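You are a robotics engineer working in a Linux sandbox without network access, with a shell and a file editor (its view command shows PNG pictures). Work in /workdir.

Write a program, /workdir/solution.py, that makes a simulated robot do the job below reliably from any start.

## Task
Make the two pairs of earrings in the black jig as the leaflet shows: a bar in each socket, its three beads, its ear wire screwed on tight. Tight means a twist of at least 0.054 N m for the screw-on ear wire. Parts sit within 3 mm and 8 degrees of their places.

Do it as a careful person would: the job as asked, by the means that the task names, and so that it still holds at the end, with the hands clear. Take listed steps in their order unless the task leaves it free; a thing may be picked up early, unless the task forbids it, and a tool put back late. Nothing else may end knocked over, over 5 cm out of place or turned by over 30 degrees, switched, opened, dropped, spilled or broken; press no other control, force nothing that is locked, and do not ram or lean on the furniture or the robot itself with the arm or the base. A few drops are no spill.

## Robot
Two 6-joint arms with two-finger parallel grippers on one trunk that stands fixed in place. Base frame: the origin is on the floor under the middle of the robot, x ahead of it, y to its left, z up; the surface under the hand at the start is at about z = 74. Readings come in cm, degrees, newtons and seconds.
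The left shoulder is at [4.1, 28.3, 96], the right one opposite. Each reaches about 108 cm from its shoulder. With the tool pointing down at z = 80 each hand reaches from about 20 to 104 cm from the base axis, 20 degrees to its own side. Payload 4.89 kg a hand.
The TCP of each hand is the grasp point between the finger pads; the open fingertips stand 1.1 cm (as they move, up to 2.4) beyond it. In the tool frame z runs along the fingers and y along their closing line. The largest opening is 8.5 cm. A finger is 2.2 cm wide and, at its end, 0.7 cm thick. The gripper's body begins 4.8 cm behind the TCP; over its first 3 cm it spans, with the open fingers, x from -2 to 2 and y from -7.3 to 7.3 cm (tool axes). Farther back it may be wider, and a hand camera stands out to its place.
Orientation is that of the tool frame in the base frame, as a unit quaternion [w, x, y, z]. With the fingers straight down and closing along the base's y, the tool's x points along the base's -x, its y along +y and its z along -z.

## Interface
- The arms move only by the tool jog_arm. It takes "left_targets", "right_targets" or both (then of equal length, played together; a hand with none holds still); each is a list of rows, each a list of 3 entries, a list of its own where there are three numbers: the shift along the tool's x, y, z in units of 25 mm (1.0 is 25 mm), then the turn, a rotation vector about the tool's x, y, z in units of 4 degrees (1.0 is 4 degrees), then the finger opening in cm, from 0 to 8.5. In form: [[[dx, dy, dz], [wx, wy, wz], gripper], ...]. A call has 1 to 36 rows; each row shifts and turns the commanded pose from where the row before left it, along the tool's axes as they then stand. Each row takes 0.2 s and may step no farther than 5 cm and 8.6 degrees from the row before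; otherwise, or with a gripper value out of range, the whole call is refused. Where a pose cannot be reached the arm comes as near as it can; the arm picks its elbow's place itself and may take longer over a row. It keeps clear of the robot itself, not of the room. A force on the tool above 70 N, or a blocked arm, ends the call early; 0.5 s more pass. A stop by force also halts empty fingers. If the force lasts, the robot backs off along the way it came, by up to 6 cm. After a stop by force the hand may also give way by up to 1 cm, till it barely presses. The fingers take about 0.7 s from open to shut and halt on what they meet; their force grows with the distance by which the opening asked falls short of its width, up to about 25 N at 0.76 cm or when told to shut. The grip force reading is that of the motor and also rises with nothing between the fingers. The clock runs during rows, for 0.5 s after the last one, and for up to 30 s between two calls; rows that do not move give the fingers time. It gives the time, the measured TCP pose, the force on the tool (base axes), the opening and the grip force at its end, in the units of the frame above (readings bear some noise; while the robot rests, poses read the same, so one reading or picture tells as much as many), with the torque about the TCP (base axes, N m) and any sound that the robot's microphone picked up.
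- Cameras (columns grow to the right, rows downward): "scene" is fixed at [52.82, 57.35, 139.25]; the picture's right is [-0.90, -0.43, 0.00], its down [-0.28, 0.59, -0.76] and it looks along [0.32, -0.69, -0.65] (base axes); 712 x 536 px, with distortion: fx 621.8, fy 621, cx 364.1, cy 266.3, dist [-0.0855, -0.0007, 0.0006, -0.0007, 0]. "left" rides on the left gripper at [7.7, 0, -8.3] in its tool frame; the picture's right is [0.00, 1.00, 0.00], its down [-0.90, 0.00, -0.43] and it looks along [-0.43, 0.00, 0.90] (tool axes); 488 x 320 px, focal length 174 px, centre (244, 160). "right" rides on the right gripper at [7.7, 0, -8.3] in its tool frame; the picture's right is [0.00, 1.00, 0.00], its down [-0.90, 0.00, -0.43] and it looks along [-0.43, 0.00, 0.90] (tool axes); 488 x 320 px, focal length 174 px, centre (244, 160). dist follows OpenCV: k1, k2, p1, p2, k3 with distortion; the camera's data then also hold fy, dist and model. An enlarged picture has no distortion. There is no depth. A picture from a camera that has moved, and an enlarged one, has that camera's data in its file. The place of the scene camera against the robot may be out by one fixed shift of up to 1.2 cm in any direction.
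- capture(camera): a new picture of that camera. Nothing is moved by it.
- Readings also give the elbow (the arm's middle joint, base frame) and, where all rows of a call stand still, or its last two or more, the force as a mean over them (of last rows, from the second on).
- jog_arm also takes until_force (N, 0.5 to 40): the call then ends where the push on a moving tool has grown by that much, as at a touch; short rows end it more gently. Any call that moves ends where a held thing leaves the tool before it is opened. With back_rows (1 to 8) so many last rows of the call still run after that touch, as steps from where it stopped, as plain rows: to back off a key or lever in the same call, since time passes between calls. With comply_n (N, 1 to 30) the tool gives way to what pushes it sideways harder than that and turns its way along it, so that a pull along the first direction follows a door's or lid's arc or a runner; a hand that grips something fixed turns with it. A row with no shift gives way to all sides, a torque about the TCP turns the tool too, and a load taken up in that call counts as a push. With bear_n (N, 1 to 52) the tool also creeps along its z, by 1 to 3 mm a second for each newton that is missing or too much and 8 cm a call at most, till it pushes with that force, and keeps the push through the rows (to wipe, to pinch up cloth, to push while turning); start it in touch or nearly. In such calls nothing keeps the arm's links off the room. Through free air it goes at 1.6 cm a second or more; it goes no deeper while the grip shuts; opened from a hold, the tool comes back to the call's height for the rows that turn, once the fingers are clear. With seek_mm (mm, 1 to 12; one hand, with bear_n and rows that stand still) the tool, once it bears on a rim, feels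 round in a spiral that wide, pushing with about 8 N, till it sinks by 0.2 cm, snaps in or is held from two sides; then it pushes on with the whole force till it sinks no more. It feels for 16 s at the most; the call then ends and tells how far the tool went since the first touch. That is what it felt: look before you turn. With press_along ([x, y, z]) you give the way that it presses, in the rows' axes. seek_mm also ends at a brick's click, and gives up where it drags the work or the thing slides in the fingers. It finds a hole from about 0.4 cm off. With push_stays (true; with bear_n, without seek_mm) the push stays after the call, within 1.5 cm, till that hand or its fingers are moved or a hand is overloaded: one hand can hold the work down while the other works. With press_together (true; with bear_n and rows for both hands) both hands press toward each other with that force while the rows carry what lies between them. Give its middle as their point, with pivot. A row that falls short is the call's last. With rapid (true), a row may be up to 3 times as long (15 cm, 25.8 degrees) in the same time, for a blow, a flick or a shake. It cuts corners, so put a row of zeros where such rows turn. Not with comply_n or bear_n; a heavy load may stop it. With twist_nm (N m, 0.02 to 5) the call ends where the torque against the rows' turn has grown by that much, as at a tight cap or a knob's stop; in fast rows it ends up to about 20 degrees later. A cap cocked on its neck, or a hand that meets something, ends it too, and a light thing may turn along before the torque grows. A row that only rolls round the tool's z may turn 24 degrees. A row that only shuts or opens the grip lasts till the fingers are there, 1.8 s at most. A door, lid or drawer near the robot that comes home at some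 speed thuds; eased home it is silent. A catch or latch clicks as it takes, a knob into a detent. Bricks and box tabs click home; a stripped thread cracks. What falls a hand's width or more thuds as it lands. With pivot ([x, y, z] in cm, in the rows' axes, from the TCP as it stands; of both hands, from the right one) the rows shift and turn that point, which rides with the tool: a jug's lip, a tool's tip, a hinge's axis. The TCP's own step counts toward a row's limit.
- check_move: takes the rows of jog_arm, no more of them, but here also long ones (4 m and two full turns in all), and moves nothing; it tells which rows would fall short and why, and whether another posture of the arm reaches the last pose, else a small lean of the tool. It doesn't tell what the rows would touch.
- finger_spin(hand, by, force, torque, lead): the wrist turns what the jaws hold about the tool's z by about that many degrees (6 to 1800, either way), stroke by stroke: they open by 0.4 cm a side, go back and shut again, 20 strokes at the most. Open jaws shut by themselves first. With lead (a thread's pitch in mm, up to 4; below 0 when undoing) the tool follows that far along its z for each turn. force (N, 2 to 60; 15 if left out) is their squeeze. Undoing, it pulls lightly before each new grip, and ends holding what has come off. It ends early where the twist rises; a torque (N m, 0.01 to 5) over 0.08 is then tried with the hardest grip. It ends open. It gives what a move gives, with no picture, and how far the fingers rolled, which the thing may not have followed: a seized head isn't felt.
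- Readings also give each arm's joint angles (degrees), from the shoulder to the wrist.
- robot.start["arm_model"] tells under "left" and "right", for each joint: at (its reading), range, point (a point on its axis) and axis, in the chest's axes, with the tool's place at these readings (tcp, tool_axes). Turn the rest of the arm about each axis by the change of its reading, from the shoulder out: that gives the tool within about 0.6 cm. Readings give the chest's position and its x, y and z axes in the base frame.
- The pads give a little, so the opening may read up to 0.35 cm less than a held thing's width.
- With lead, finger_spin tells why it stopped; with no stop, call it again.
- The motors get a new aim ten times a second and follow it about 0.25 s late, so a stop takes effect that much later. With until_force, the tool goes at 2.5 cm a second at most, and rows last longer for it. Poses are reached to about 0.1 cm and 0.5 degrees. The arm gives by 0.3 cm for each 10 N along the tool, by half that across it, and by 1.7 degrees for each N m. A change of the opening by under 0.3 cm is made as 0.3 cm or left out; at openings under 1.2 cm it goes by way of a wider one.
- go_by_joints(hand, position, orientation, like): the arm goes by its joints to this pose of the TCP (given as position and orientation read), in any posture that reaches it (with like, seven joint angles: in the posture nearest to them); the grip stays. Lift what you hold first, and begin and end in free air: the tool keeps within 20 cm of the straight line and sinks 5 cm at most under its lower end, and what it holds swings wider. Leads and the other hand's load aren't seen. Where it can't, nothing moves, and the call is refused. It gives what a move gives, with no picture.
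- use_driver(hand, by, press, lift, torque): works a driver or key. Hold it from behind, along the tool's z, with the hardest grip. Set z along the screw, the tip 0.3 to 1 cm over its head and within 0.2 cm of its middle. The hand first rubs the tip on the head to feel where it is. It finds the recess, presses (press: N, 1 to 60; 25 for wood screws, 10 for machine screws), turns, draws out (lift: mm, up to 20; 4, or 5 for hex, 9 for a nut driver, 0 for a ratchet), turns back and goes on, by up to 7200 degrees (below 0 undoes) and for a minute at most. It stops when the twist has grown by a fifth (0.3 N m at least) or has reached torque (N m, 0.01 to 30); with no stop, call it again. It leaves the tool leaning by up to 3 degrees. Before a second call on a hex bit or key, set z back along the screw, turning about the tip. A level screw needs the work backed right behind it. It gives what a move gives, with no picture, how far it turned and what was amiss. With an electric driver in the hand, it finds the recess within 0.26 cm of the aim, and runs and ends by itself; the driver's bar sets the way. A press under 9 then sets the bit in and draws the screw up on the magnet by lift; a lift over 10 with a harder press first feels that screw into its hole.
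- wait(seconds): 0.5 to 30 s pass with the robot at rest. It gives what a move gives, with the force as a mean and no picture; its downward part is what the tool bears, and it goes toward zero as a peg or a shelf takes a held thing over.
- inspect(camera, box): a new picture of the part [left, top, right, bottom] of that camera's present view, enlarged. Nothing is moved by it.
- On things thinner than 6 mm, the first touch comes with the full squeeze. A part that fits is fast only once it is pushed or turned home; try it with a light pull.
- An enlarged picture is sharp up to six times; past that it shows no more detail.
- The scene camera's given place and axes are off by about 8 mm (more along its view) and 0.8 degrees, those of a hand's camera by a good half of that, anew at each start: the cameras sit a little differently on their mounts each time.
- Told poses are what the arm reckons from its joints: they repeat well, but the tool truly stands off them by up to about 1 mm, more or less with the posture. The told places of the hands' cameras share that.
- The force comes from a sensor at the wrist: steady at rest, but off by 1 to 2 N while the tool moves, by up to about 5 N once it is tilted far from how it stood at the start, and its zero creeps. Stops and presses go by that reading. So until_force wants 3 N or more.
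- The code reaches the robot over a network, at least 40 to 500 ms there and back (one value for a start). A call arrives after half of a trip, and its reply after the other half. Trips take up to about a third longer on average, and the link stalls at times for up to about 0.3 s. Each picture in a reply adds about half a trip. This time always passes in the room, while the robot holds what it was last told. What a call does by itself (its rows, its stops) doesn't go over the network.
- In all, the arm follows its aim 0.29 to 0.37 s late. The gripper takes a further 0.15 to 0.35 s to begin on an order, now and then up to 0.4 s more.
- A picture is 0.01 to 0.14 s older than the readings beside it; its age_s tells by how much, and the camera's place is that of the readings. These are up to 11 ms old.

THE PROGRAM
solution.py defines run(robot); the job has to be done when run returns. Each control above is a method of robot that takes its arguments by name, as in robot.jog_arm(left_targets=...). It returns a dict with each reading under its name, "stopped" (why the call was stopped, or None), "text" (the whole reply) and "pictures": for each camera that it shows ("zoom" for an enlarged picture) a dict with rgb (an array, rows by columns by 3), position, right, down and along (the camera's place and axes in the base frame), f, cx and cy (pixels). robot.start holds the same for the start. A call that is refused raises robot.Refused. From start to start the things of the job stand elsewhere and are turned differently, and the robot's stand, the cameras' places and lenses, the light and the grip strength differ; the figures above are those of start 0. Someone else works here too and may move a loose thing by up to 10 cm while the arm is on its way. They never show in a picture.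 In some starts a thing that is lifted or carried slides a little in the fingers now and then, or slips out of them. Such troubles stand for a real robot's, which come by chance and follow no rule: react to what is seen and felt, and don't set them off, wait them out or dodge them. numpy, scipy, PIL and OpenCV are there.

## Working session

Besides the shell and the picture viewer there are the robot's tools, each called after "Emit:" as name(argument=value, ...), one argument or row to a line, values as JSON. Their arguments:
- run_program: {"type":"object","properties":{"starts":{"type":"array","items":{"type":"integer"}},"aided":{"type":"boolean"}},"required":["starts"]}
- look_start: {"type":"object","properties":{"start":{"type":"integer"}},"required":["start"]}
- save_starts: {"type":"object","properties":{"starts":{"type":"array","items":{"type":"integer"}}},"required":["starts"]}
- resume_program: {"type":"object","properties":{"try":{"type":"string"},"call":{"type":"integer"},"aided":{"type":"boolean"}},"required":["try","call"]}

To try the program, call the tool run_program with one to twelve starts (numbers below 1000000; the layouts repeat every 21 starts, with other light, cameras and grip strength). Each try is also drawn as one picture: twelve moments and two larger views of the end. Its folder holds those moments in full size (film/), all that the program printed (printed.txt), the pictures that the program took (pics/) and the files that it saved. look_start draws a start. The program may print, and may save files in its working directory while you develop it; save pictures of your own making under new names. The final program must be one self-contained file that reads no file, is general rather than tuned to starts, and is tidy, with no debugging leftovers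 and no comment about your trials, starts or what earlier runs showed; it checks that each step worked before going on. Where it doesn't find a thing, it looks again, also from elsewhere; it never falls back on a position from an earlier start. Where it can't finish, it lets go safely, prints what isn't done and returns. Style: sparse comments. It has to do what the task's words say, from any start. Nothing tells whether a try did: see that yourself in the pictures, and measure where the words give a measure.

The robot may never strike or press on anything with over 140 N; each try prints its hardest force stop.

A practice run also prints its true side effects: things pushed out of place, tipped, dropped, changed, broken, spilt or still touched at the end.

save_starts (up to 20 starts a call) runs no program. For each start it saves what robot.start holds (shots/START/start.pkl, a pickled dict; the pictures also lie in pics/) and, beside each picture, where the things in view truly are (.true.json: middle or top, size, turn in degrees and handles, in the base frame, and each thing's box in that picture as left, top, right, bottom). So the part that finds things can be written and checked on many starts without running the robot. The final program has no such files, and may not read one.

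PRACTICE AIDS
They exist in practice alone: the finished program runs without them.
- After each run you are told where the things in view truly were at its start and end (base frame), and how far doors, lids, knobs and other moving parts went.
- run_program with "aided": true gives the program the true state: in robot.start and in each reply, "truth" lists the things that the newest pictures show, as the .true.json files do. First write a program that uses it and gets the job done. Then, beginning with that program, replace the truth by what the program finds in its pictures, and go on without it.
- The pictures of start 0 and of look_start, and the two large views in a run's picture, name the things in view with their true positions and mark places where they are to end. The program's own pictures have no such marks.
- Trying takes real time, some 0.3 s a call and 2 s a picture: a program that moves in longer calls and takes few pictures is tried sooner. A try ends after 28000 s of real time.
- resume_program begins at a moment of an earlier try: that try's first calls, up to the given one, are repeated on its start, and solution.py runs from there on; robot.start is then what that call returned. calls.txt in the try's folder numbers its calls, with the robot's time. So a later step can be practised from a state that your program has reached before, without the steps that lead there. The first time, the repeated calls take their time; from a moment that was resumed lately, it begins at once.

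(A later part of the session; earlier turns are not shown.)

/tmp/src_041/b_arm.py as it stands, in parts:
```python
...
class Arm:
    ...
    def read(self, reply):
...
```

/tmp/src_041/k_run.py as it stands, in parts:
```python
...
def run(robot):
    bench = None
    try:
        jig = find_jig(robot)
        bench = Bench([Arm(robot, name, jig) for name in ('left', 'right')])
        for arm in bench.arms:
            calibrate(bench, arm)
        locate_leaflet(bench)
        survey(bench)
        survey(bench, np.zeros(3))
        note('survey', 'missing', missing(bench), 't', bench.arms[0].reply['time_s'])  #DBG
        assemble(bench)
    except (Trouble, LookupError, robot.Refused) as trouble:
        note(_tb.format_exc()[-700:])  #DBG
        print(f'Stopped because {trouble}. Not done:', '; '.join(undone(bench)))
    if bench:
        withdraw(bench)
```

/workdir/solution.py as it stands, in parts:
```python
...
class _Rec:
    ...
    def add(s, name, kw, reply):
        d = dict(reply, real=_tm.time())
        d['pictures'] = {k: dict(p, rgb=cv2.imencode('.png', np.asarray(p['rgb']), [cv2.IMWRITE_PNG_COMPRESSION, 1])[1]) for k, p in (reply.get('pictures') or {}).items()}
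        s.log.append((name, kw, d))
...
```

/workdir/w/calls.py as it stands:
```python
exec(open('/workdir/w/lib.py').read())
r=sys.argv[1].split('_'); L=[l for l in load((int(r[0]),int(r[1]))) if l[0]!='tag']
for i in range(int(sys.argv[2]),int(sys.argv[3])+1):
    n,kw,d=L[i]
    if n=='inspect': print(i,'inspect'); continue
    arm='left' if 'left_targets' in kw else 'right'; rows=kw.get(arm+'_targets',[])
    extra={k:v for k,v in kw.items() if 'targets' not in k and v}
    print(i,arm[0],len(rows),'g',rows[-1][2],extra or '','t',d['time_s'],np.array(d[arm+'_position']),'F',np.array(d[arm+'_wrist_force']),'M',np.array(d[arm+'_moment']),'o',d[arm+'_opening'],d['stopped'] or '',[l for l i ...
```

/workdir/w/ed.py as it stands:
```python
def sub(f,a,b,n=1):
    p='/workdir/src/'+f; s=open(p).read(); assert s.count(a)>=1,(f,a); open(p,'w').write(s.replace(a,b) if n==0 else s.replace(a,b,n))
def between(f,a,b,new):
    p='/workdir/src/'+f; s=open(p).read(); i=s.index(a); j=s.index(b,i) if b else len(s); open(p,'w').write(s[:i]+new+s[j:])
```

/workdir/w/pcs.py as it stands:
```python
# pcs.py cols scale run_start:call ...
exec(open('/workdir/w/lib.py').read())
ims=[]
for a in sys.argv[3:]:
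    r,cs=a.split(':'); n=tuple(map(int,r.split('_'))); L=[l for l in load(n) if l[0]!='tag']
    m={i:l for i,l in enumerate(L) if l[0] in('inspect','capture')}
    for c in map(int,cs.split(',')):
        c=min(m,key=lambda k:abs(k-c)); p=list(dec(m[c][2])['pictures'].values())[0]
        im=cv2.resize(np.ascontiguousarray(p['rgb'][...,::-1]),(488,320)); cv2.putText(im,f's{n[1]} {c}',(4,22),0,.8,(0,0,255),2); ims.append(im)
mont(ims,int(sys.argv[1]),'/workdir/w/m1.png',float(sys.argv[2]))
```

View /workdir/runs/042_start78/film.png

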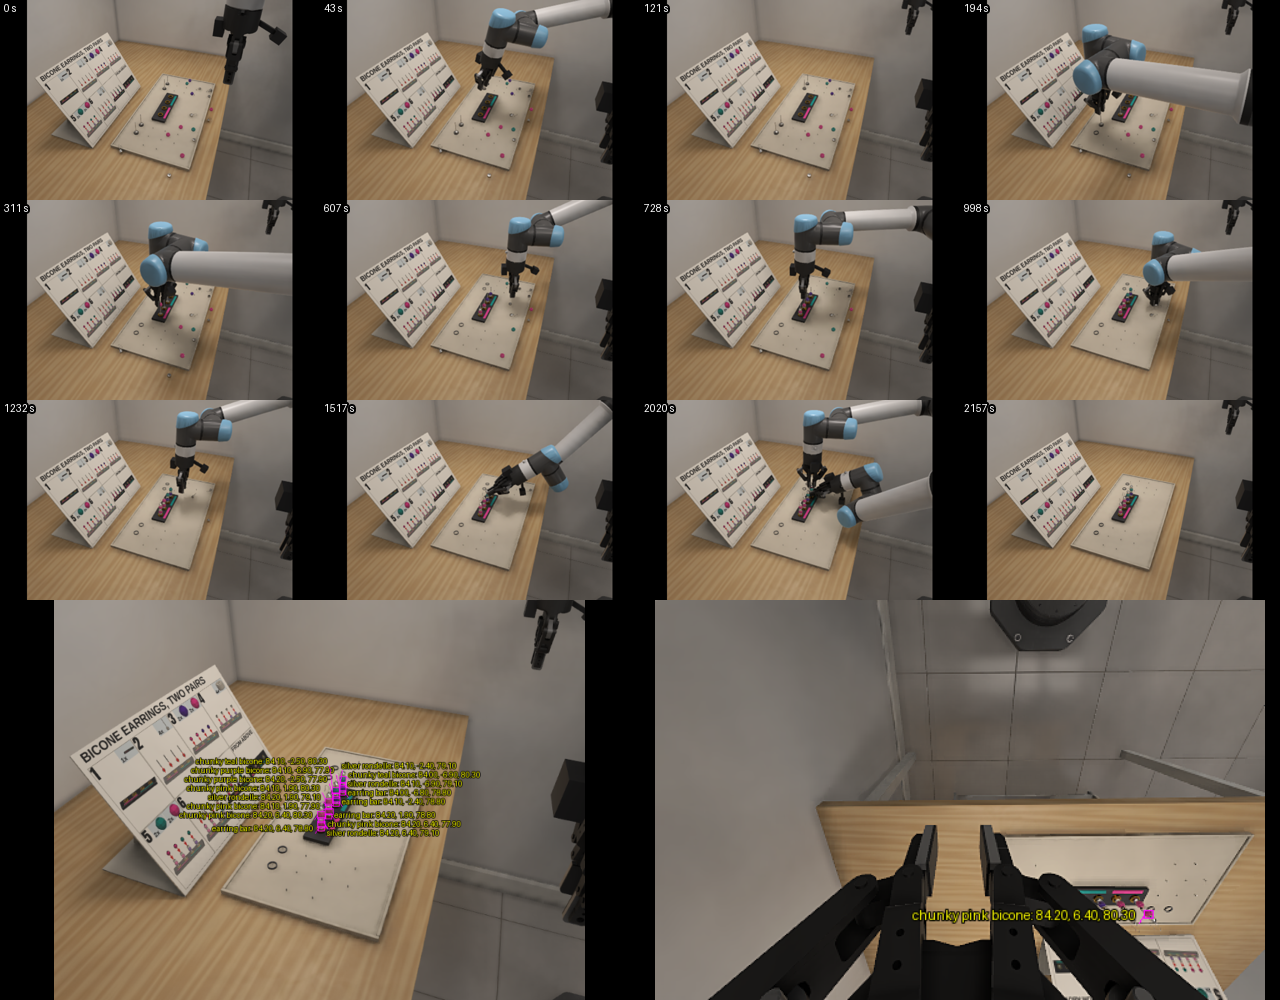

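```bash
cd /workdir; python3 w/pcs.py 3 1 42_76:406,407,413 42_78:330,348,366,377,407,435; python3 w/calls.py 42_76 403 412 | cut -c1-200;  python3 w/calls.py 42_78 323 329 | cut -c1-200
```

```text
403 l 2 g 0.0  t 678.7 [83.03 -6.57 83.93] F [ 0.5 -0.3  0.4] M [0.06 0.16 0.11] o 1.48  
404 l 14 g 0.0 {'until_force': 4} t 681.3 [83.   -6.58 83.67] F [0.8 0.4 1.4] M [0.01 0.16 0.03] o 1.48 stopped in row 9 (left hand): the force on the tool changed by as much as was asked; the command
405 l 1 g 0.0  t 682.4 [83.01 -6.56 84.47] F [1.3 0.4 0.2] M [0.01 0.22 0.02] o 1.48  
406 inspect
407 inspect
408 l 2 g 0.0  t 685.4 [83.19 -6.48 83.94] F [0.9 0.1 0.2] M [0.04 0.18 0.06] o 1.48  
409 l 14 g 0.0 {'until_force': 4} t 689.1 [83.15 -6.5  82.9 ] F [0.9 0.4 0.3] M [0.   0.2  0.03] o 1.48  
410 l 9 g 0.0 {'until_force': 6} t 691.7 [83.21 -6.57 81.59] F [ 1.  -0.1  2.1] M [0.03 0.16 0.06] o 1.48 stopped in row 9 (left hand): the force on the tool changed by as much as was asked; the comma
411 l 1 g 2.7800000000000002  t 693.2 [83.15 -6.46 81.59] F [0.9 0.3 0.9] M [0.04 0.25 0.03] o 2.81  
412 l 4 g 2.7800000000000002  t 695.0 [82.07 -6.29 84.69] F [0.6 0.4 0.2] M [0.01 0.16 0.03] o 2.81  
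323 r 2 g 2.5  t 553.5 [74.57 -6.2  78.82] F [-0.4  0.3 -0.1] M [-0.07 -0.06  0.03] o 2.48  
324 r 1 g 2.5  t 554.7 [74.72 -6.37 78.84] F [-0.5  0.   0.2] M [-0.01 -0.07  0.04] o 2.48  
325 r 1 g 2.5  t 555.8 [74.68 -6.28 78.76] F [-0.7  0.5  0.4] M [-0.07 -0.12  0.04] o 2.48  
326 r 6 g 2.5 {'until_force': 4} t 557.9 [74.62 -6.19 77.32] F [-0.4 -0.2 -0.4] M [ 0.03 -0.06  0.03] o 2.48  
327 r 1 g 0.0  t 559.6 [74.62 -6.19 77.33] F [ 0.2 -0.3 -0.6] M [0.03 0.04 0.02] o 1.22  
328 r 1 g 0.0  t 560.8 [74.66 -6.22 79.96] F [-0.5 -0.4 -0.3] M [ 0.03 -0.07  0.02] o 1.22  
329 r 10 g 0.0  t 563.7 [84.2   1.89 85.1 ] F [-0.2  0.   0.7] M [-0.03 -0.02  0.02] o 1.22  
```

View /workdir/w/m1.png

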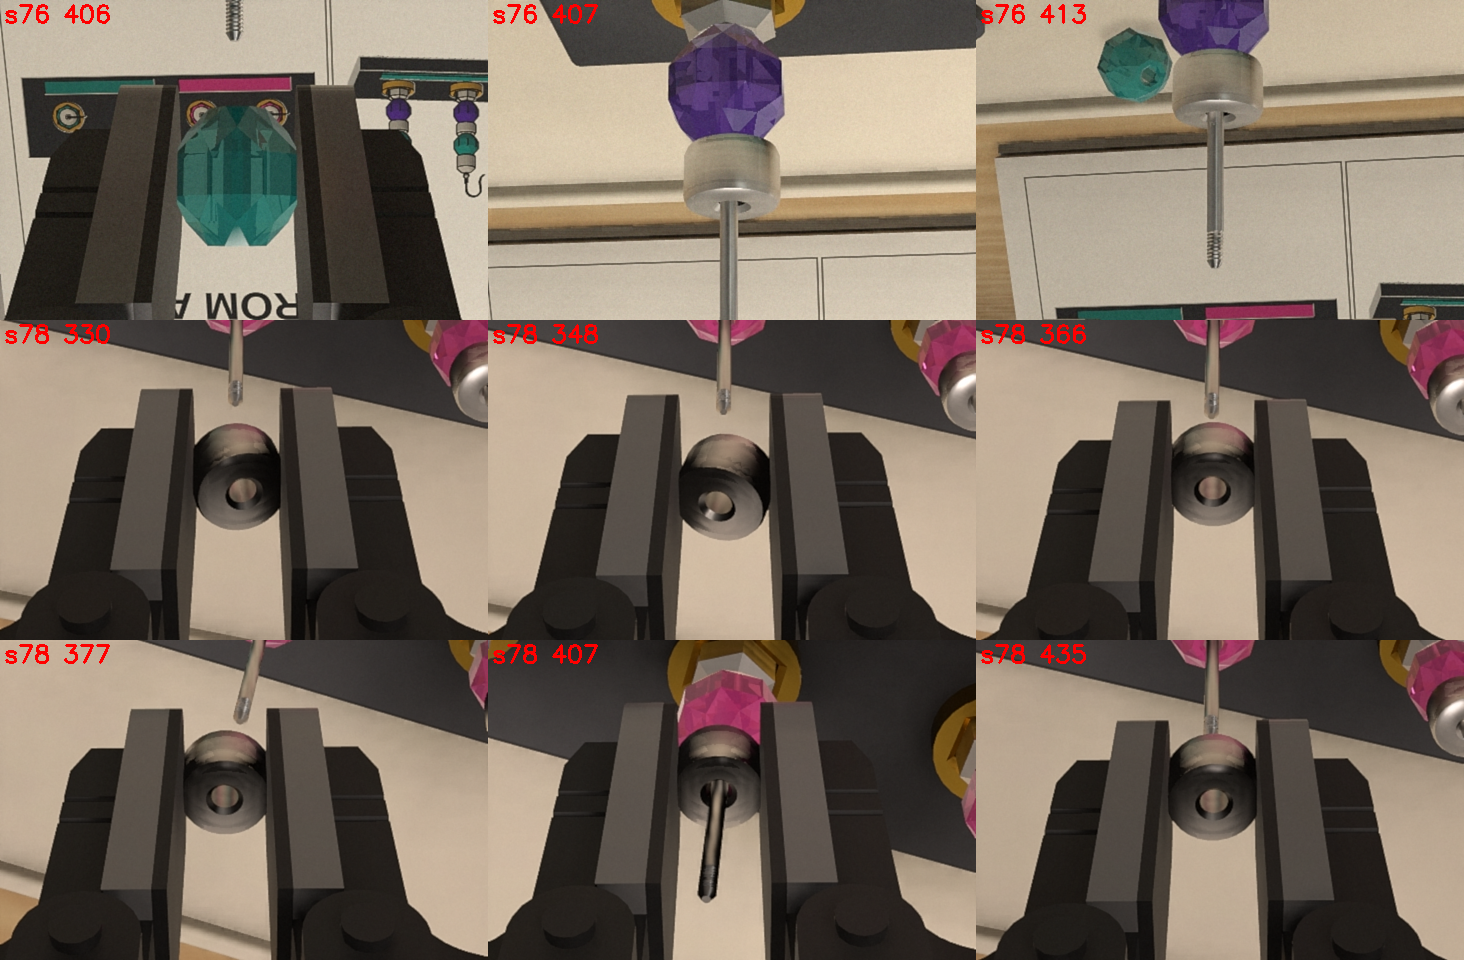

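```bash
cd /workdir; cat > w/t_bp.py <<'E'
import glob,re,collections,numpy as np
res=[]
for f in sorted(glob.glob('runs/03[89]_*/notes.txt')+glob.glob('runs/04[0-9]*/notes.txt')):
    L=open(f).read().splitlines(); cur=None
    for l in L:
        m=re.match(r'(\d+) plan (\w+) (\d) (\w+) \[(.*?)\] lies (\d+) tilt (-?\d+) \[(.*?)\] (\S+) (\S+) (.*) t ',l)
        if m:
            cur=None
            if m[2]!='wire' and m[11]!='None': cur=dict(run=f[5:-10].replace('start',''),name=m[2],call=m[1],arm=m[4],lies=m[6],tilt=m[7],lean=int(m[11][1:-1].split(',')[1]),p=[],held=[],tr='',x=m[8].split()[0]); res.append(cur)
        elif cur:
            g=re.match(r'\d+ push \w+ (\w+) (\S+) \[(.*?)\]',l)
            if g: cur['p'].append(float(g[2]))
            g=re.match(r'\d+ held \S+ \[(.*?)\] \[(.*?)\]',l)
            if g: cur['held'].append((np.array(g[1].split(),float),np.array(g[2].split(),float)))
            if 'TROUBLE' in l: cur['tr']=l.split('Trouble:')[-1][:35] if 'left the tool' not in l else 'LEFT'
            if 'LAY DOWN' in l: cur['tr']='LAY'
n=collections.Counter()
for c in res:
    k='bar' if c['name']=='bar' else 'rond' if c['name']=='rondelle' else 'bead'
    if c['held']: n[k,c['lean']>25,len(c['p']),c['tr'][:12]]+=1
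    if c['held'] and (len(c['p'])>1 or 'stay' in c['tr']): print(c['run'],c['call'],c['name'],c['lies'],c['tilt'],c['x'],c['lean'],*c['p'],c['tr'],'| held',*c['held'][0])
for k in sorted(n): print(k,n[k])
E
python3 w/t_bp.py | cut -c1-200
```

```text
038_0 114 bar 0 0 0. 0 0.26 0.01  | held [ 0.   -0.06  0.02] [ 0.03 -0.45]
038_0 157 bar 0 0 -0. 0 0.32 0.29 0.05  | held [-0.01  0.06 -0.07] [0.02 0.35]
038_12 123 bar 0 0 -0. 0 0.33 0.34 0.03  | held [-0.02 -0.04 -0.1 ] [ 0.   -0.16]
038_12 171 bar 0 20 1.02 20 0.28 0.04  | held [-0.01 -0.01 -0.04] [ 0.01 -0.04]
038_13 402 teal 55 -12 0. 43 2.05 2.1 0.02  | held [-0.    0.08 -0.02] [0.   0.05]
038_20 370 pink 55 -12 -0. 43 2.05 -0.1  | held [0.03 0.04 0.19] [-0.   -0.03]
039_46 104 bar 0 0 -0. 0 0.26 -0.01  | held [-0.    0.06 -0.01] [0.06 0.22]
039_59 364 teal 0 0 -0.5 0 1.98 -0.13  | held [ 0.01 -0.12  0.06] [ 0.03 -0.05]
039_60 181 bar 0 0 -0.01 0 0.25 0.26 0.05  | held [-0.    0.08 -0.02] [0.06 0.36]
039_61 109 bar 0 0 -0. 0 0.36 0.08  | held [-0.02 -0.07 -0.11] [0.04 0.11]
040_1 223 bar 0 0 -0. 0 0.26 0.2  | held [-0.    0.05 -0.  ] [-0.01  0.41]
040_10 466 pink 55 -12 0. 43 4.51 4.55 -0.02  | held [-0.01 -0.07 -0.08] [ 0.02 -0.  ]
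040_12 404 bar 0 0 -0. 0 0.28 -0.02  | held [-0.01  0.02 -0.05] [-0.04  0.36]
040_18 179 bar 0 0 0. 0 0.26 -0.01  | held [-0.    0.07 -0.02] [-0.    0.35]
040_19 499 bar 91 -36 1.67 55 0.26 -0.05  | held [0.02 0.02 0.1 ] [-0.    0.31]
040_3 540 pink 0 0 0.8 0 2.09 -0.09  | held [0.01 0.04 0.07] [-0.7  -6.04]
041_62 160 bar 0 0 0. 0 0.24 0.35 0.3 -0.05  | held [-0.01  0.04 -0.02] [-0.01  0.33]
041_73 331 pink 0 -12 0. 12 2.03 -0.21  | held [0.01 0.11 0.06] [0.01 0.03]
042_74 114 bar 0 0 -0. 0 0.3 0.05  | held [-0.01  0.1  -0.06] [ 0. -0.]
042_76 116 bar 0 0 -0. 0 0.25 0.26 -0.03  | held [-0.01 -0.06 -0.03] [-0.01 -0.25]
042_76 393 teal 54 -6 -0. 48 2.12 0.03  the teal did not stay in its place | held [-0.01 -0.04 -0.07] [-0.02 -0.01]
042_78 358 rondelle 0 0 0. 0 3.2 3.17 3.14 3.16 3.17 3.16 0.3 LAY | held [-0.03  0.09 -0.2 ] [-1.9 -8.5]
042_82 146 bar 0 0 0. 0 0.29 -0.03  | held [0.01 0.06 0.03] [-0.   0.4]
042_82 170 bar 0 0 -0. 0 0.24 -0.03  | held [-0.01  0.07 -0.03] [0.01 0.45]
042_86 361 teal 0 0 0.8 0 2.11 -0.04  | held [0.01 0.02 0.03] [-0.05  0.01]
('bar', False, 0, 'LAY') 1
('bar', False, 1, '') 214
('bar', False, 2, '') 10
('bar', False, 3, '') 4
('bar', False, 4, '') 1
('bar', True, 0, 'LAY') 5
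('bar', True, 1, '') 2
('bar', True, 2, '') 1
('bead', False, 0, 'LAY') 15
('bead', False, 1, '') 392
('bead', False, 2, '') 4
('bead', True, 0, 'LAY') 5
('bead', True, 1, '') 44
('bead', True, 2, '') 1
('bead', True, 2, ' the teal di') 1
('bead', True, 3, '') 2
('rond', False, 0, 'LAY') 12
('rond', False, 1, '') 221
('rond', False, 7, 'LAY') 1
('rond', True, 1, '') 2
```

```bash
cd /workdir; awk '$1>=258 && $1<=290' runs/042_start83/notes.txt | grep -v " spot" | cut -c1-150 | head -14; python3 w/calls.py 42_83 264 268 | cut -c1-170; echo; awk '$1>=395 && $1<=465' runs/042_start86/notes.txt | grep -v " spot" | cut -c1-150 | head -30; echo;  awk '$1>=400 && $1<=462' runs/042_start82/notes.txt | grep -v " spot" | cut -c1-150 | head -30; echo; awk '$1>=400 && $1<=441' runs/042_start84/notes.txt | grep -v " spot" | cut -c1-150 | head -30;  python3 w/pcs.py 3 1 42_83:264 42_86:417,425,431,439 42_82:406,435 42_84:409,412
```

```text
259   push False 2.04 [0.1 0.3 0.1]
260   push True 0.05 [0.  0.4 2.5]
260 push rondelle True 0.05 [0.02 0.04] [0.  0.4 2.5]
263   re rondelle 0.67 [ 0.13 -0.    0.02] 0
263 plan rondelle 1 left [-18.13   2.7   -2.11] lies 0 tilt 0 [-0.62 -0.    2.3 ] 1.7 4.5 (-15, 0) t 391.5
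265   re rondelle 0.99 [0.   0.01 0.  ] 0
268 TROUBLE rondelle 1 <run_path>.Trouble: a finger met something on its way to the rondelle None 1.72
272   ex rondelle 0.96 [-18.13   2.7   -2.12] 0 
272 plan rondelle 1 left [-18.13   2.7   -2.12] lies 0 tilt 0 [-0.62  0.    2.18] 1.7 6.0 (-15, 0) t 402.4
274   re rondelle 0.99 [0.01 0.02 0.  ] 0
277 grip rondelle left 1.24 [-0.02 -0.    0.03]
280   re rondelle 0.83 [-0.    0.01 -0.04] 3
280 held 0.83 [0.01 0.   0.04] [-1.38 -2.66]
281   re pink 0.65 [0.02 0.02 0.  ] 0
264 l 10 g 1.7 {'rapid': True} t 395.4 [65.43  2.37 79.33] F [-0.3  0.6  0.5] M [-0.06 -0.06  0.01] o 1.72  
265 inspect
266 l 2 g 1.7  t 396.8 [65.55  2.37 78.12] F [0.2 0.3 0.7] M [-0.03  0.02 -0.03] o 1.72  
267 l 6 g 1.7 {'until_force': 4} t 398.3 [65.56  2.38 77.62] F [0.5 0.4 0.5] M [-0.04  0.06 -0.02] o 1.72 stopped in row 4 (left hand): the force on the tool changed by a
268 l 2 g 1.7  t 399.4 [65.55  2.3  80.19] F [-0.3  0.5 -0.5] M [-0.05 -0.05 -0.03] o 1.72  

396   push False 1.3 [-0.1  1.   0.4]
397   push True -0.03 [0.1 0.8 2.3]
397 push teal True -0.03 [0.08 0.04] [0.1 0.8 2.3]
400   re teal 0.69 [0.01 0.01 0.  ] 0
400 plan wire 0 left [-18.52  16.86  -1.9 ] lies 88 tilt 0 [-0.48  1.    1.88] 3.6274025150038334 3.7 None t 483.5
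403   re wire 0.91 [-0.02  0.02 -0.  ] 0
407 grip wire left 3.19 [ 0.03 -0.03 -0.09]
408 LAY DOWN wire 0
415 plan wire 0 left [-16.29   9.45  -1.09] lies 91 tilt 0 [1.13 0.02 1.92] 2.723966819413639 2.4 None t 610.0
417   re wire 0.84 [0.   0.02 0.  ] 0
420 grip wire left 1.19 [-0.01  0.03  0.08]
421 LAY DOWN wire 0
432   ex wire 0.73 [-9.58  5.55 -1.09] 88 
432 plan wire 0 left [-9.58  5.55 -1.09] lies 88 tilt -36 [-0.8  -0.    2.06] 2.5 4.4 (-14, 52) t 638.7
434   re wire 0.81 [-0.03 -0.01 -0.  ] 0
437 grip wire left 1.19 [ 0.02  0.01 -0.03]
440   re wire 0.92 [-0.23  0.05  0.25] 0
440   re wire 0.92 [-0.23  0.05  0.25] 0
440 held 0.92 [-0.05 -0.   -0.34] [0.01 0.07]
441   re pink 0.69 [ 0.    0.01 -0.  ] 0
441 LAY DOWN wire 0
452   ex wire 0.86 [-11.94   5.86  -1.11] 88 
452 plan wire 0 left [-11.94   5.86  -1.11] lies 88 tilt -36 [-0.8   0.    2.06] 2.5 4.4 (-16, 52) t 676.8
454   re wire 0.88 [-0.02 -0.01  0.  ] 0
457 grip wire left 1.19 [ 0.04 -0.04 -0.02]
460   re wire 0.86 [-0.03 -0.11 -0.  ] 0
460 held 0.86 [ 0.   -0.12  0.  ] [0.03 0.04]
461   re pink 0.68 [-0.  0. -0.] 0
464   push True 0.08 [ 4.8 -1.5  3.3]
464   push True 0.08 [ 4.8 -1.5  3.3]

400   re teal 0.77 [-0.02  0.01 -0.  ] 0
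403 grip teal right 1.47 [-0.    0.03 -0.02]
406   re teal 0.29 [-0.02 -0.66 -0.6 ] 23
406   re teal 0.14 [0.01 0.16 0.24] 0
406 held 0.29 [ 0.1  -0.65  0.59] [-16.69  14.65]
407   re rondelle 0.68 [0.02 0.03 0.  ] 0
407 LAY DOWN teal 2
416   ex bead 0.72 [-9.39 -0.16 -0.92] 54 
416 plan teal 2 right [-9.39 -0.16 -0.92] lies 54 tilt -6 [-0.    0.    1.93] 2.8 2.2 (8, 48) t 700.1
418   re teal 0.75 [ 0.03  0.05 -0.  ] 0
421 grip teal right 1.47 [0.04 0.05 0.05]
423 TROUBLE teal 2 <run_path>.Trouble: the hand was stopped on its way stopped in row 8 (right hand): the held thing left the tool; the commanded pose
429   ex rondelle 0.05 [-8.82 -0.45 -1.2 ] 0 
429   ex wire 0.09 [-8.86 -0.58 -0.97] 0 
435   ex bead 0.79 [-3.69 -0.65 -0.96] 89 
435 plan teal 2 right [-3.69 -0.65 -0.96] lies 89 tilt 0 [-0.76 -0.    1.89] 2.9819402901941725 4.1 None t 727.7
437   re teal 0.83 [-0.01  0.02 -0.  ] 0
442 grip teal right 1.68 [0.05 0.04 0.06]
443 LAY DOWN teal 2
452   ex bead 0.72 [-9.56  0.09 -0.97] 90 
452 plan teal 2 right [-9.56  0.09 -0.97] lies 90 tilt -36 [-0.5  -0.    2.06] 2.8 4.2 (8, 54) t 758.9
454   re teal 0.73 [-0. -0.  0.] 0
457 grip teal right 1.47 [ 0.01 -0.04  0.04]
460   re teal 0.69 [ 0.11  0.06 -0.12] 0
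460 held 0.69 [0.02 0.05 0.17] [-0.   -0.03]
461   re rondelle 0.59 [-0.04  0.05 -0.03] 0

402   re teal 0.75 [-0.03  0.07 -0.04] 0
402 held 0.75 [0.01 0.08 0.04] [-0.01  0.08]
403   re rondelle 0.79 [0.1  0.   0.01] 0
405   push False 1.26 [-0.2  0.6 -0.1]
406   push True -0.12 [-0.6  0.5  2.2]
406 push teal True -0.12 [-0.04  0.06] [-0.6  0.5  2.2]
409   re teal 0.77 [ 0.06 -0.08  0.01] 0
409 plan wire 0 left [ 4.88 17.19 -1.37] lies 97 tilt -28 [-0.8  -0.    2.18] 2.5 5.5 None t 660.1
412   re wire 0.14 [-0.11 -0.32  0.02] 0
412 TROUBLE wire 0 <run_path>.Trouble: the wire is not where it was None 2.48
416   ex wire 0.35 [ 5.48 17.95 -1.34] 0 
416   ex rondelle 0.64 [ 5.45 18.03 -1.3 ] 21 
416   ex wire 0.55 [ 5.48 17.93 -1.48] 13 propped
420   ex wire 0.42 [ 5.73 18.07 -1.49] 0 
420   ex rondelle 0.63 [ 5.5  17.98 -1.24] 29 
420   ex wire 0.6 [ 5.61 18.01 -1.34] 27 propped
424   ex wire 0.39 [ 5.47 18.02 -1.51] 0 
424   ex rondelle 0.56 [ 5.51 18.01 -1.61] 0 
424 not there wire [ 4.88 17.19 -1.37]
430   ex wire 0.75 [-0.17 23.27 -1.23] 85 
430 plan wire 0 left [-0.17 23.27 -1.23] lies 85 tilt -36 [-0.8  -0.    2.06] 2.5 6.1 (-21, 49) t 823.7
432   re wire 0.7 [ 0.05  0.06 -0.  ] 0
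435 grip wire left 1.16 [-0.02 -0.04  0.04]
438   re wire 0.85 [ 0.01 -0.11 -0.06] 3
438 held 0.85 [ 0.01 -0.1   0.08] [-0.19  2.5 ]
439   re pink 0.77 [ 0.02  0.11 -0.03] 0
441   push True 0.32 [ 1.3  -0.21  0.9 ]
441   push True 0.32 [ 1.3  -0.21  0.9 ]
441 push wire True 0.32 [-0.06  0.02] [ 1.3  -0.21  0.9 ]
```

View /workdir/w/m1.png

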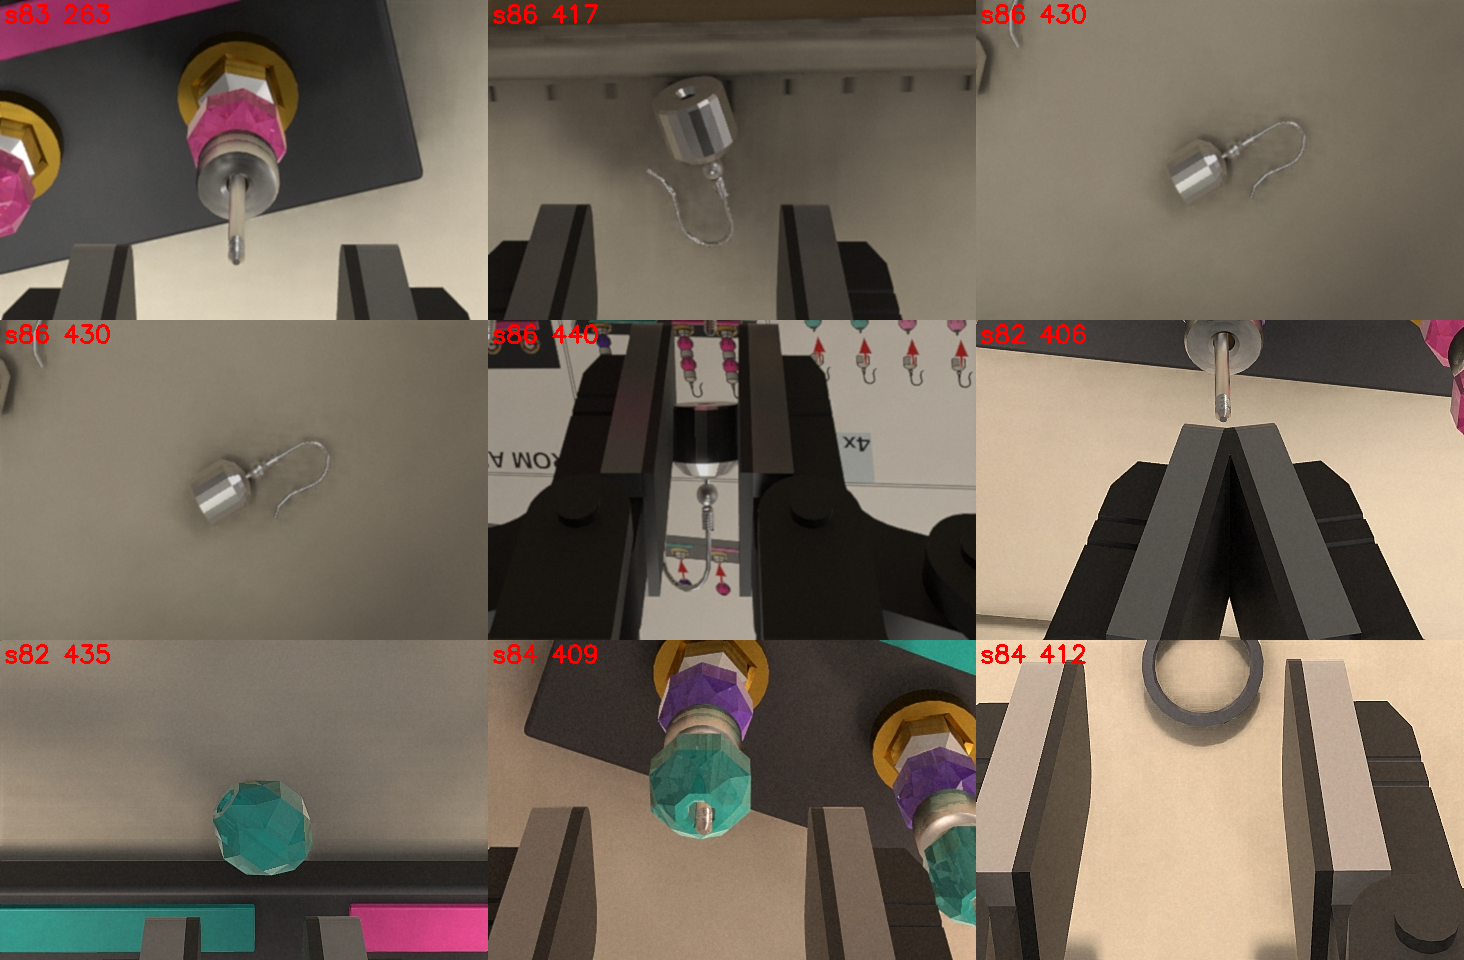

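```bash
cd /workdir; cp -r src /tmp/src_042; cat > /tmp/e2.py <<'E'
exec(open('/workdir/w/ed.py').read())
sub('k_run.py',"except (Trouble, LookupError, robot.Refused) as trouble:","except (Trouble, LookupError, ValueError, robot.Refused) as trouble:")
E
python3 /tmp/e2.py; python3 build.py; grep -n -i "note(\|DBG\|ONLY\b\|_tb\|open(\|pickle\|truth" solution.py | grep -v "^.*only" ; cat > w/unused.py <<'E'
import ast,re,builtins
src=open('/workdir/solution.py').read(); t=ast.parse(src)
loads={n.id for n in ast.walk(t) if isinstance(n,ast.Name) and isinstance(n.ctx,ast.Load)}|{n.attr for n in ast.walk(t) if isinstance(n,ast.Attribute) and isinstance(n.ctx,ast.Load)}
defs=set()
for n in ast.walk(t):
    if isinstance(n,(ast.FunctionDef,ast.ClassDef)):
        defs.add(n.name)
        if n.name not in loads and not n.name.startswith('__'): print('unused def',n.name)
    if isinstance(n,ast.alias):
        nm=n.asname or n.name; defs.add(nm)
        if nm not in loads: print('unused import',nm)
    if isinstance(n,ast.Attribute) and isinstance(n.ctx,ast.Store) and n.attr not in loads: print('unused attr',n.attr,n.lineno)
    if isinstance(n,ast.Name) and isinstance(n.ctx,ast.Store): defs.add(n.id)
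    if isinstance(n,ast.arg): defs.add(n.arg)
    if isinstance(n,ast.ExceptHandler) and n.name: defs.add(n.name)
for n in t.body:
    if isinstance(n,ast.Assign):
        for x in ast.walk(n):
            if isinstance(x,ast.Name) and isinstance(x.ctx,ast.Store) and x.id not in loads: print('unused global',x.id)
for f in ast.walk(t):
    if isinstance(f,ast.FunctionDef):
        st={x.id for x in ast.walk(f) if isinstance(x,ast.Name) and isinstance(x.ctx,ast.Store)}|{a.arg for a in f.args.args}
        ld={x.id for x in ast.walk(f) if isinstance(x,ast.Name) and isinstance(x.ctx,ast.Load)}
        u=st-ld-{'_','self','cls'}
        if u: print('unused local',f.name,u)
print('undefined',{n.id for n in ast.walk(t) if isinstance(n,ast.Name) and isinstance(n.ctx,ast.Load)}-defs-set(dir(builtins)))
print('longest',sorted(map(len,src.splitlines()))[-8:], sum(len(l)>120 for l in src.splitlines()))
E
python3 w/unused.py; grep -n "#" solution.py | cut -c1-170
```

```text
1588 lines
unused def run
unused global _
undefined set()
longest [132, 133, 133, 134, 134, 134, 135, 137] 44
21:# All work is done in the jig's frame: origin amid the sockets, level with their rings, stripes at -x, pink at +y.
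32:TIGHT = .08  # N m, with a margin over the .054 that is asked
33:FREE_STROKES = 11  # half turns that an ear wire runs freely on its thread
35:# The leaflet's steps: what goes to each socket, and the height of its centre there.
497:# How far a part may be from where it is thought to be, along x, y and z.
853:        score -= {WIRE: .07, RONDELLE: .14}.get(kind, 0)  # empty holders and corners look much like them
862:    distance = 20 if 'bar' in missing(bench) else 17  # a lost bar may be standing there
913:        faint = yaw or near is not None and apart(cell, near) < 12  # a fallen part may mirror the tray
975:    # The bar's hexagon has to match the socket's, and the first bead's flats face along the row for the hand that will hold it.
1007:        leeway = .8 if kind in (BAR, BEAD) else .62  # a round part would shoot out from the pads' edges
1237:        # The hook's end may rest on a finger's edge, which would drag it along in opening.
1308:        # A leaning hand holds an ear wire a little nearer than it seems.
1398:                    arm.set_grip(1.3)  # a hook is too thin to be felt
1400:            if name in missing(bench) and apart(hand, place) < 4:  # it may have dropped into its place
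1519:            # Screwing has dragged the bar to the end of its play in the socket.
```

```bash
cd /workdir; cp solution.py /tmp/before_wrap.py; awk 'length>120 && !/#DBG/ {print FILENAME":"FNR":"$0}' src/*.py | sed 's/^src\///'
```

```text
b_arm.py:61:        bend = np.arccos(np.clip((r * r + h * h - self.upper ** 2 - self.fore ** 2) / (2 * self.upper * self.fore), -1, 1))
c_jig.py:24:                   - at(f, yaw, (-4.2, s * 4.4), (0, s * 4.4), (-2.05, -s * 4.4)).max(0) for f, s in ((pink, 1), (teal, -1))]
d_shapes.py:26:        edges = [(a, b, np.array([side, side]), True, offset) for line, side, offset in lines for a, b in zip(line, line[1:])]
d_shapes.py:33:                        edges.append((*body[np.intersect1d(*hull.simplices[[i, j]])], normals, angle(*normals) > crease, 0))
d_shapes.py:75:    Shape([[ring(r, s * z, 8, phase) for r, z, phase in ((.8, .235, 0), (.61, .52, 22.5), (.37, .79, 0)) for s in (1, -1)]],
d_shapes.py:81:    Shape([[ring(.61, .38), ring(.61, -.38)]], [loop(r, s * z, 16, s * UP) for r, z in ((.255, .39), (.165, .31)) for s in (1, -1)]),
d_shapes.py:82:    np.array([(0, 0, 0, .66)]), attitudes([25, 45, 90], range(0, 360, 15), [0]), attitudes(range(6, 91, 12), range(0, 360, 15), [0]),
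d_shapes.py:87:    [R for tilts, spins in (([66, 78, 90, 100], [80, -80]), ([90], [55, -55, *range(120, 241, 30)]), ([72], [0, 28, -28]))
d_shapes.py:92:    Shape([[ring(.55, -.55, 6), ring(.7, -.42, 6), ring(.7, .38, 6), ring(.45, .55, 6)], [ring(.105, .55), ring(.105, 5.05)]]),
d_shapes.py:106:    """A part, in the jig's frame or, while it is held, in the tool's. Till it is seen from close, its turn is a guess."""
e_fit.py:41:            row[:, :3], row[:, 3 + 2 * k:5 + 2 * k] = np.cross(points - centres[k], push), push @ view.across(centres[k]).T
e_fit.py:51:        shares.append(np.clip(edge_strength(field, pixels, normals) / .4, -1, 1) @ in_sight / max(in_sight.sum(), .6 * lengths.sum()))
e_fit.py:91:    found = fit_shape(kind.shape, views, near, radius, expected, slack, floor, 8 * np.eye(3) - 7.85 * np.outer(axis, axis))
f_bench.py:67:        return min(z.min() - TABLE - 1, BACK_WALL - x.max(), y.min() - SIDE_WALL, cdist(line, self.leaflet[:, :3]).min()) - 7
f_bench.py:72:        return arm.reaches(pose, LEAST_BEND, 170) and camera[2] > floor_at(camera) + 2 and self.elbow_room(arm, pose) > 2
f_bench.py:89:            for rise in (0, 1.5, 3, 5, 7, 9, 12, 15, 18, 22, 26) if first is start or clear(start, first, leaving) else ():
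f_bench.py:91:                a, b = (arm.within_reach(pose.at_height(level)) if level > pose.p[2] else pose for pose in (first, goal))
f_bench.py:92:                if clear(a, b, 1.2) and (a is first or clear(first, a, leaving)) and (b is goal or clear(b, goal, arriving)):
g_find.py:61:        for distance, swing, tilt in ((19, 45, 0), (23, 95, 5), (20, 20, 35), (17, 0, 15), (20, -45, 15), (23, -95, 5), (24, 0, 0)):
g_find.py:83:    fits = [fit_shape(kind.shape, views, np.r_[near[:2], floor + .7], radius, kind.propped, PROPPED, None, .15 * np.eye(3)) if propped
g_find.py:98:    ahead, suspects = bearing(arm.outward(near)), {'bead' if name in HUES else name for name in (guess, *missing(bench)) if name}
g_find.py:99:    silver = sorted(suspects - {'bead'} | {'rondelle', 'wire'}, key=lambda name: (name != guess, name not in suspects, name))
g_find.py:113:            if all(apart(part.centre, (0, y, 0)) > .8 for y, stack in zip(SOCKETS, bench.stacks) if stack or part.kind is not BAR):
g_find.py:117:        score, part = max((item for item in found if {item[1].name} == suspects), key=lambda item: item[0], default=(0, None))
g_find.py:174:    cells = inner if near is None else [near[:2], *sorted(inner + outer, key=lambda cell: apart(near[:2], cell) + 8 * (cell in outer))]
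h_plan.py:38:    # The bar's hexagon has to match the socket's, and the first bead's flats face along the row for the hand that will hold it.
h_plan.py:47:            cost = crowding(room) + abs(roll) / 400 + max(20 - bend, 0) / 15 + (norm(level.lean) / 45) ** 2 + max(-level.lean[0], 0) / 90
h_plan.py:95:    floor = max(floor + np.clip(part.centre[2] - part.kind.shape.height(part.R) - floor, -.15, .15), floor_at(point) - .15)
h_plan.py:97:    for tilt, edge, depth in product((0, 6, 12, 20, 28, 36, 45, 52), (0, .62 * leeway, leeway), (.6, .45, .32, .2, .08)):
h_plan.py:113:            room, opening = max((min(gap(pose, width + slack, balls), slack / 1.8), width + slack) for slack in (1.3, .9, .5))
h_plan.py:118:                cost = least + crowding(room) + abs(roll) / 400 + max(20 - bend, 0) / 15 + apart(point, arm.base) / 40 - 1.2
h_plan.py:130:    return tilt if held.kind is BAR and angle(pose.R @ held.R[:, 2], UP) < 10 and (pose.p + pose.R @ CAMERA)[2] > 2.5 else None
h_plan.py:142:            failures = sum(apart(grasp.pose.p, old.p) < 1.5 and abs(wrap(grasp.pose.yaw - old.yaw, 180)) < 20 for old in tried)
h_plan.py:153:            key = grasp.arm, *np.round(top_up(held).R[:, 2], 1), part.kind is BAR and round(bearing(held.R[:, 0]) % 60 / 4)
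h_plan.py:170:        passage = min((norm(own[..., :3] + share * way - proud[:, :3]) - own[..., 3] - proud[:, 3]).min() for share in (.3, .6, 1))
h_plan.py:181:            cost = crowding(clear + .3) + abs(tilt) / 40 + abs(edge) / 2 + abs(side) + abs(roll) / 400 + apart(top, arm.base) / 80
h_plan.py:191:    """A pose that puts the held part on a free patch of the tray: a bar upright if it can, else the top toward the robot."""
h_plan.py:201:                room = min(gap(pose, arm.opening + 1.6, balls) + 1.5, (apart(balls[:, :3], part.centre) - balls[:, 3]).min(), 4.5)
i_handle.py:17:    score, centre, R = fit_part(part.kind, [view], part.centre, radius, slack, None, turns or near_turns(part), others, .06)
i_handle.py:30:    others = [turn(arm.R @ [cock, pitch, 0]) @ R for cock, pitch, R in product(cocks, range(-32, 33, 8), near_turns(part))]
i_handle.py:125:    score, centre, _ = fit_shape(SOCKET, [arm.inspect(mouth, 5.5)], mouth, .4, [np.eye(3)], IN_PLACE, None, 8 * np.eye(3))
i_handle.py:192:    """Checks that the stack's top part sits in its place, from another side too if in doubt; else takes it off the list."""
j_screw.py:17:            options.append((lean - min(arm.solve(pose)[2], 40) / 100 + (arm.base[0] < bench.other(arm).base[0] - 30), arm, pose.lean))
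j_screw.py:87:            ran = arm.jog(rolling(arm, arm.pose.yaw - end, 21 if stroke < quick_strokes else 6) + arm.still(2), twist_nm=twist)
```

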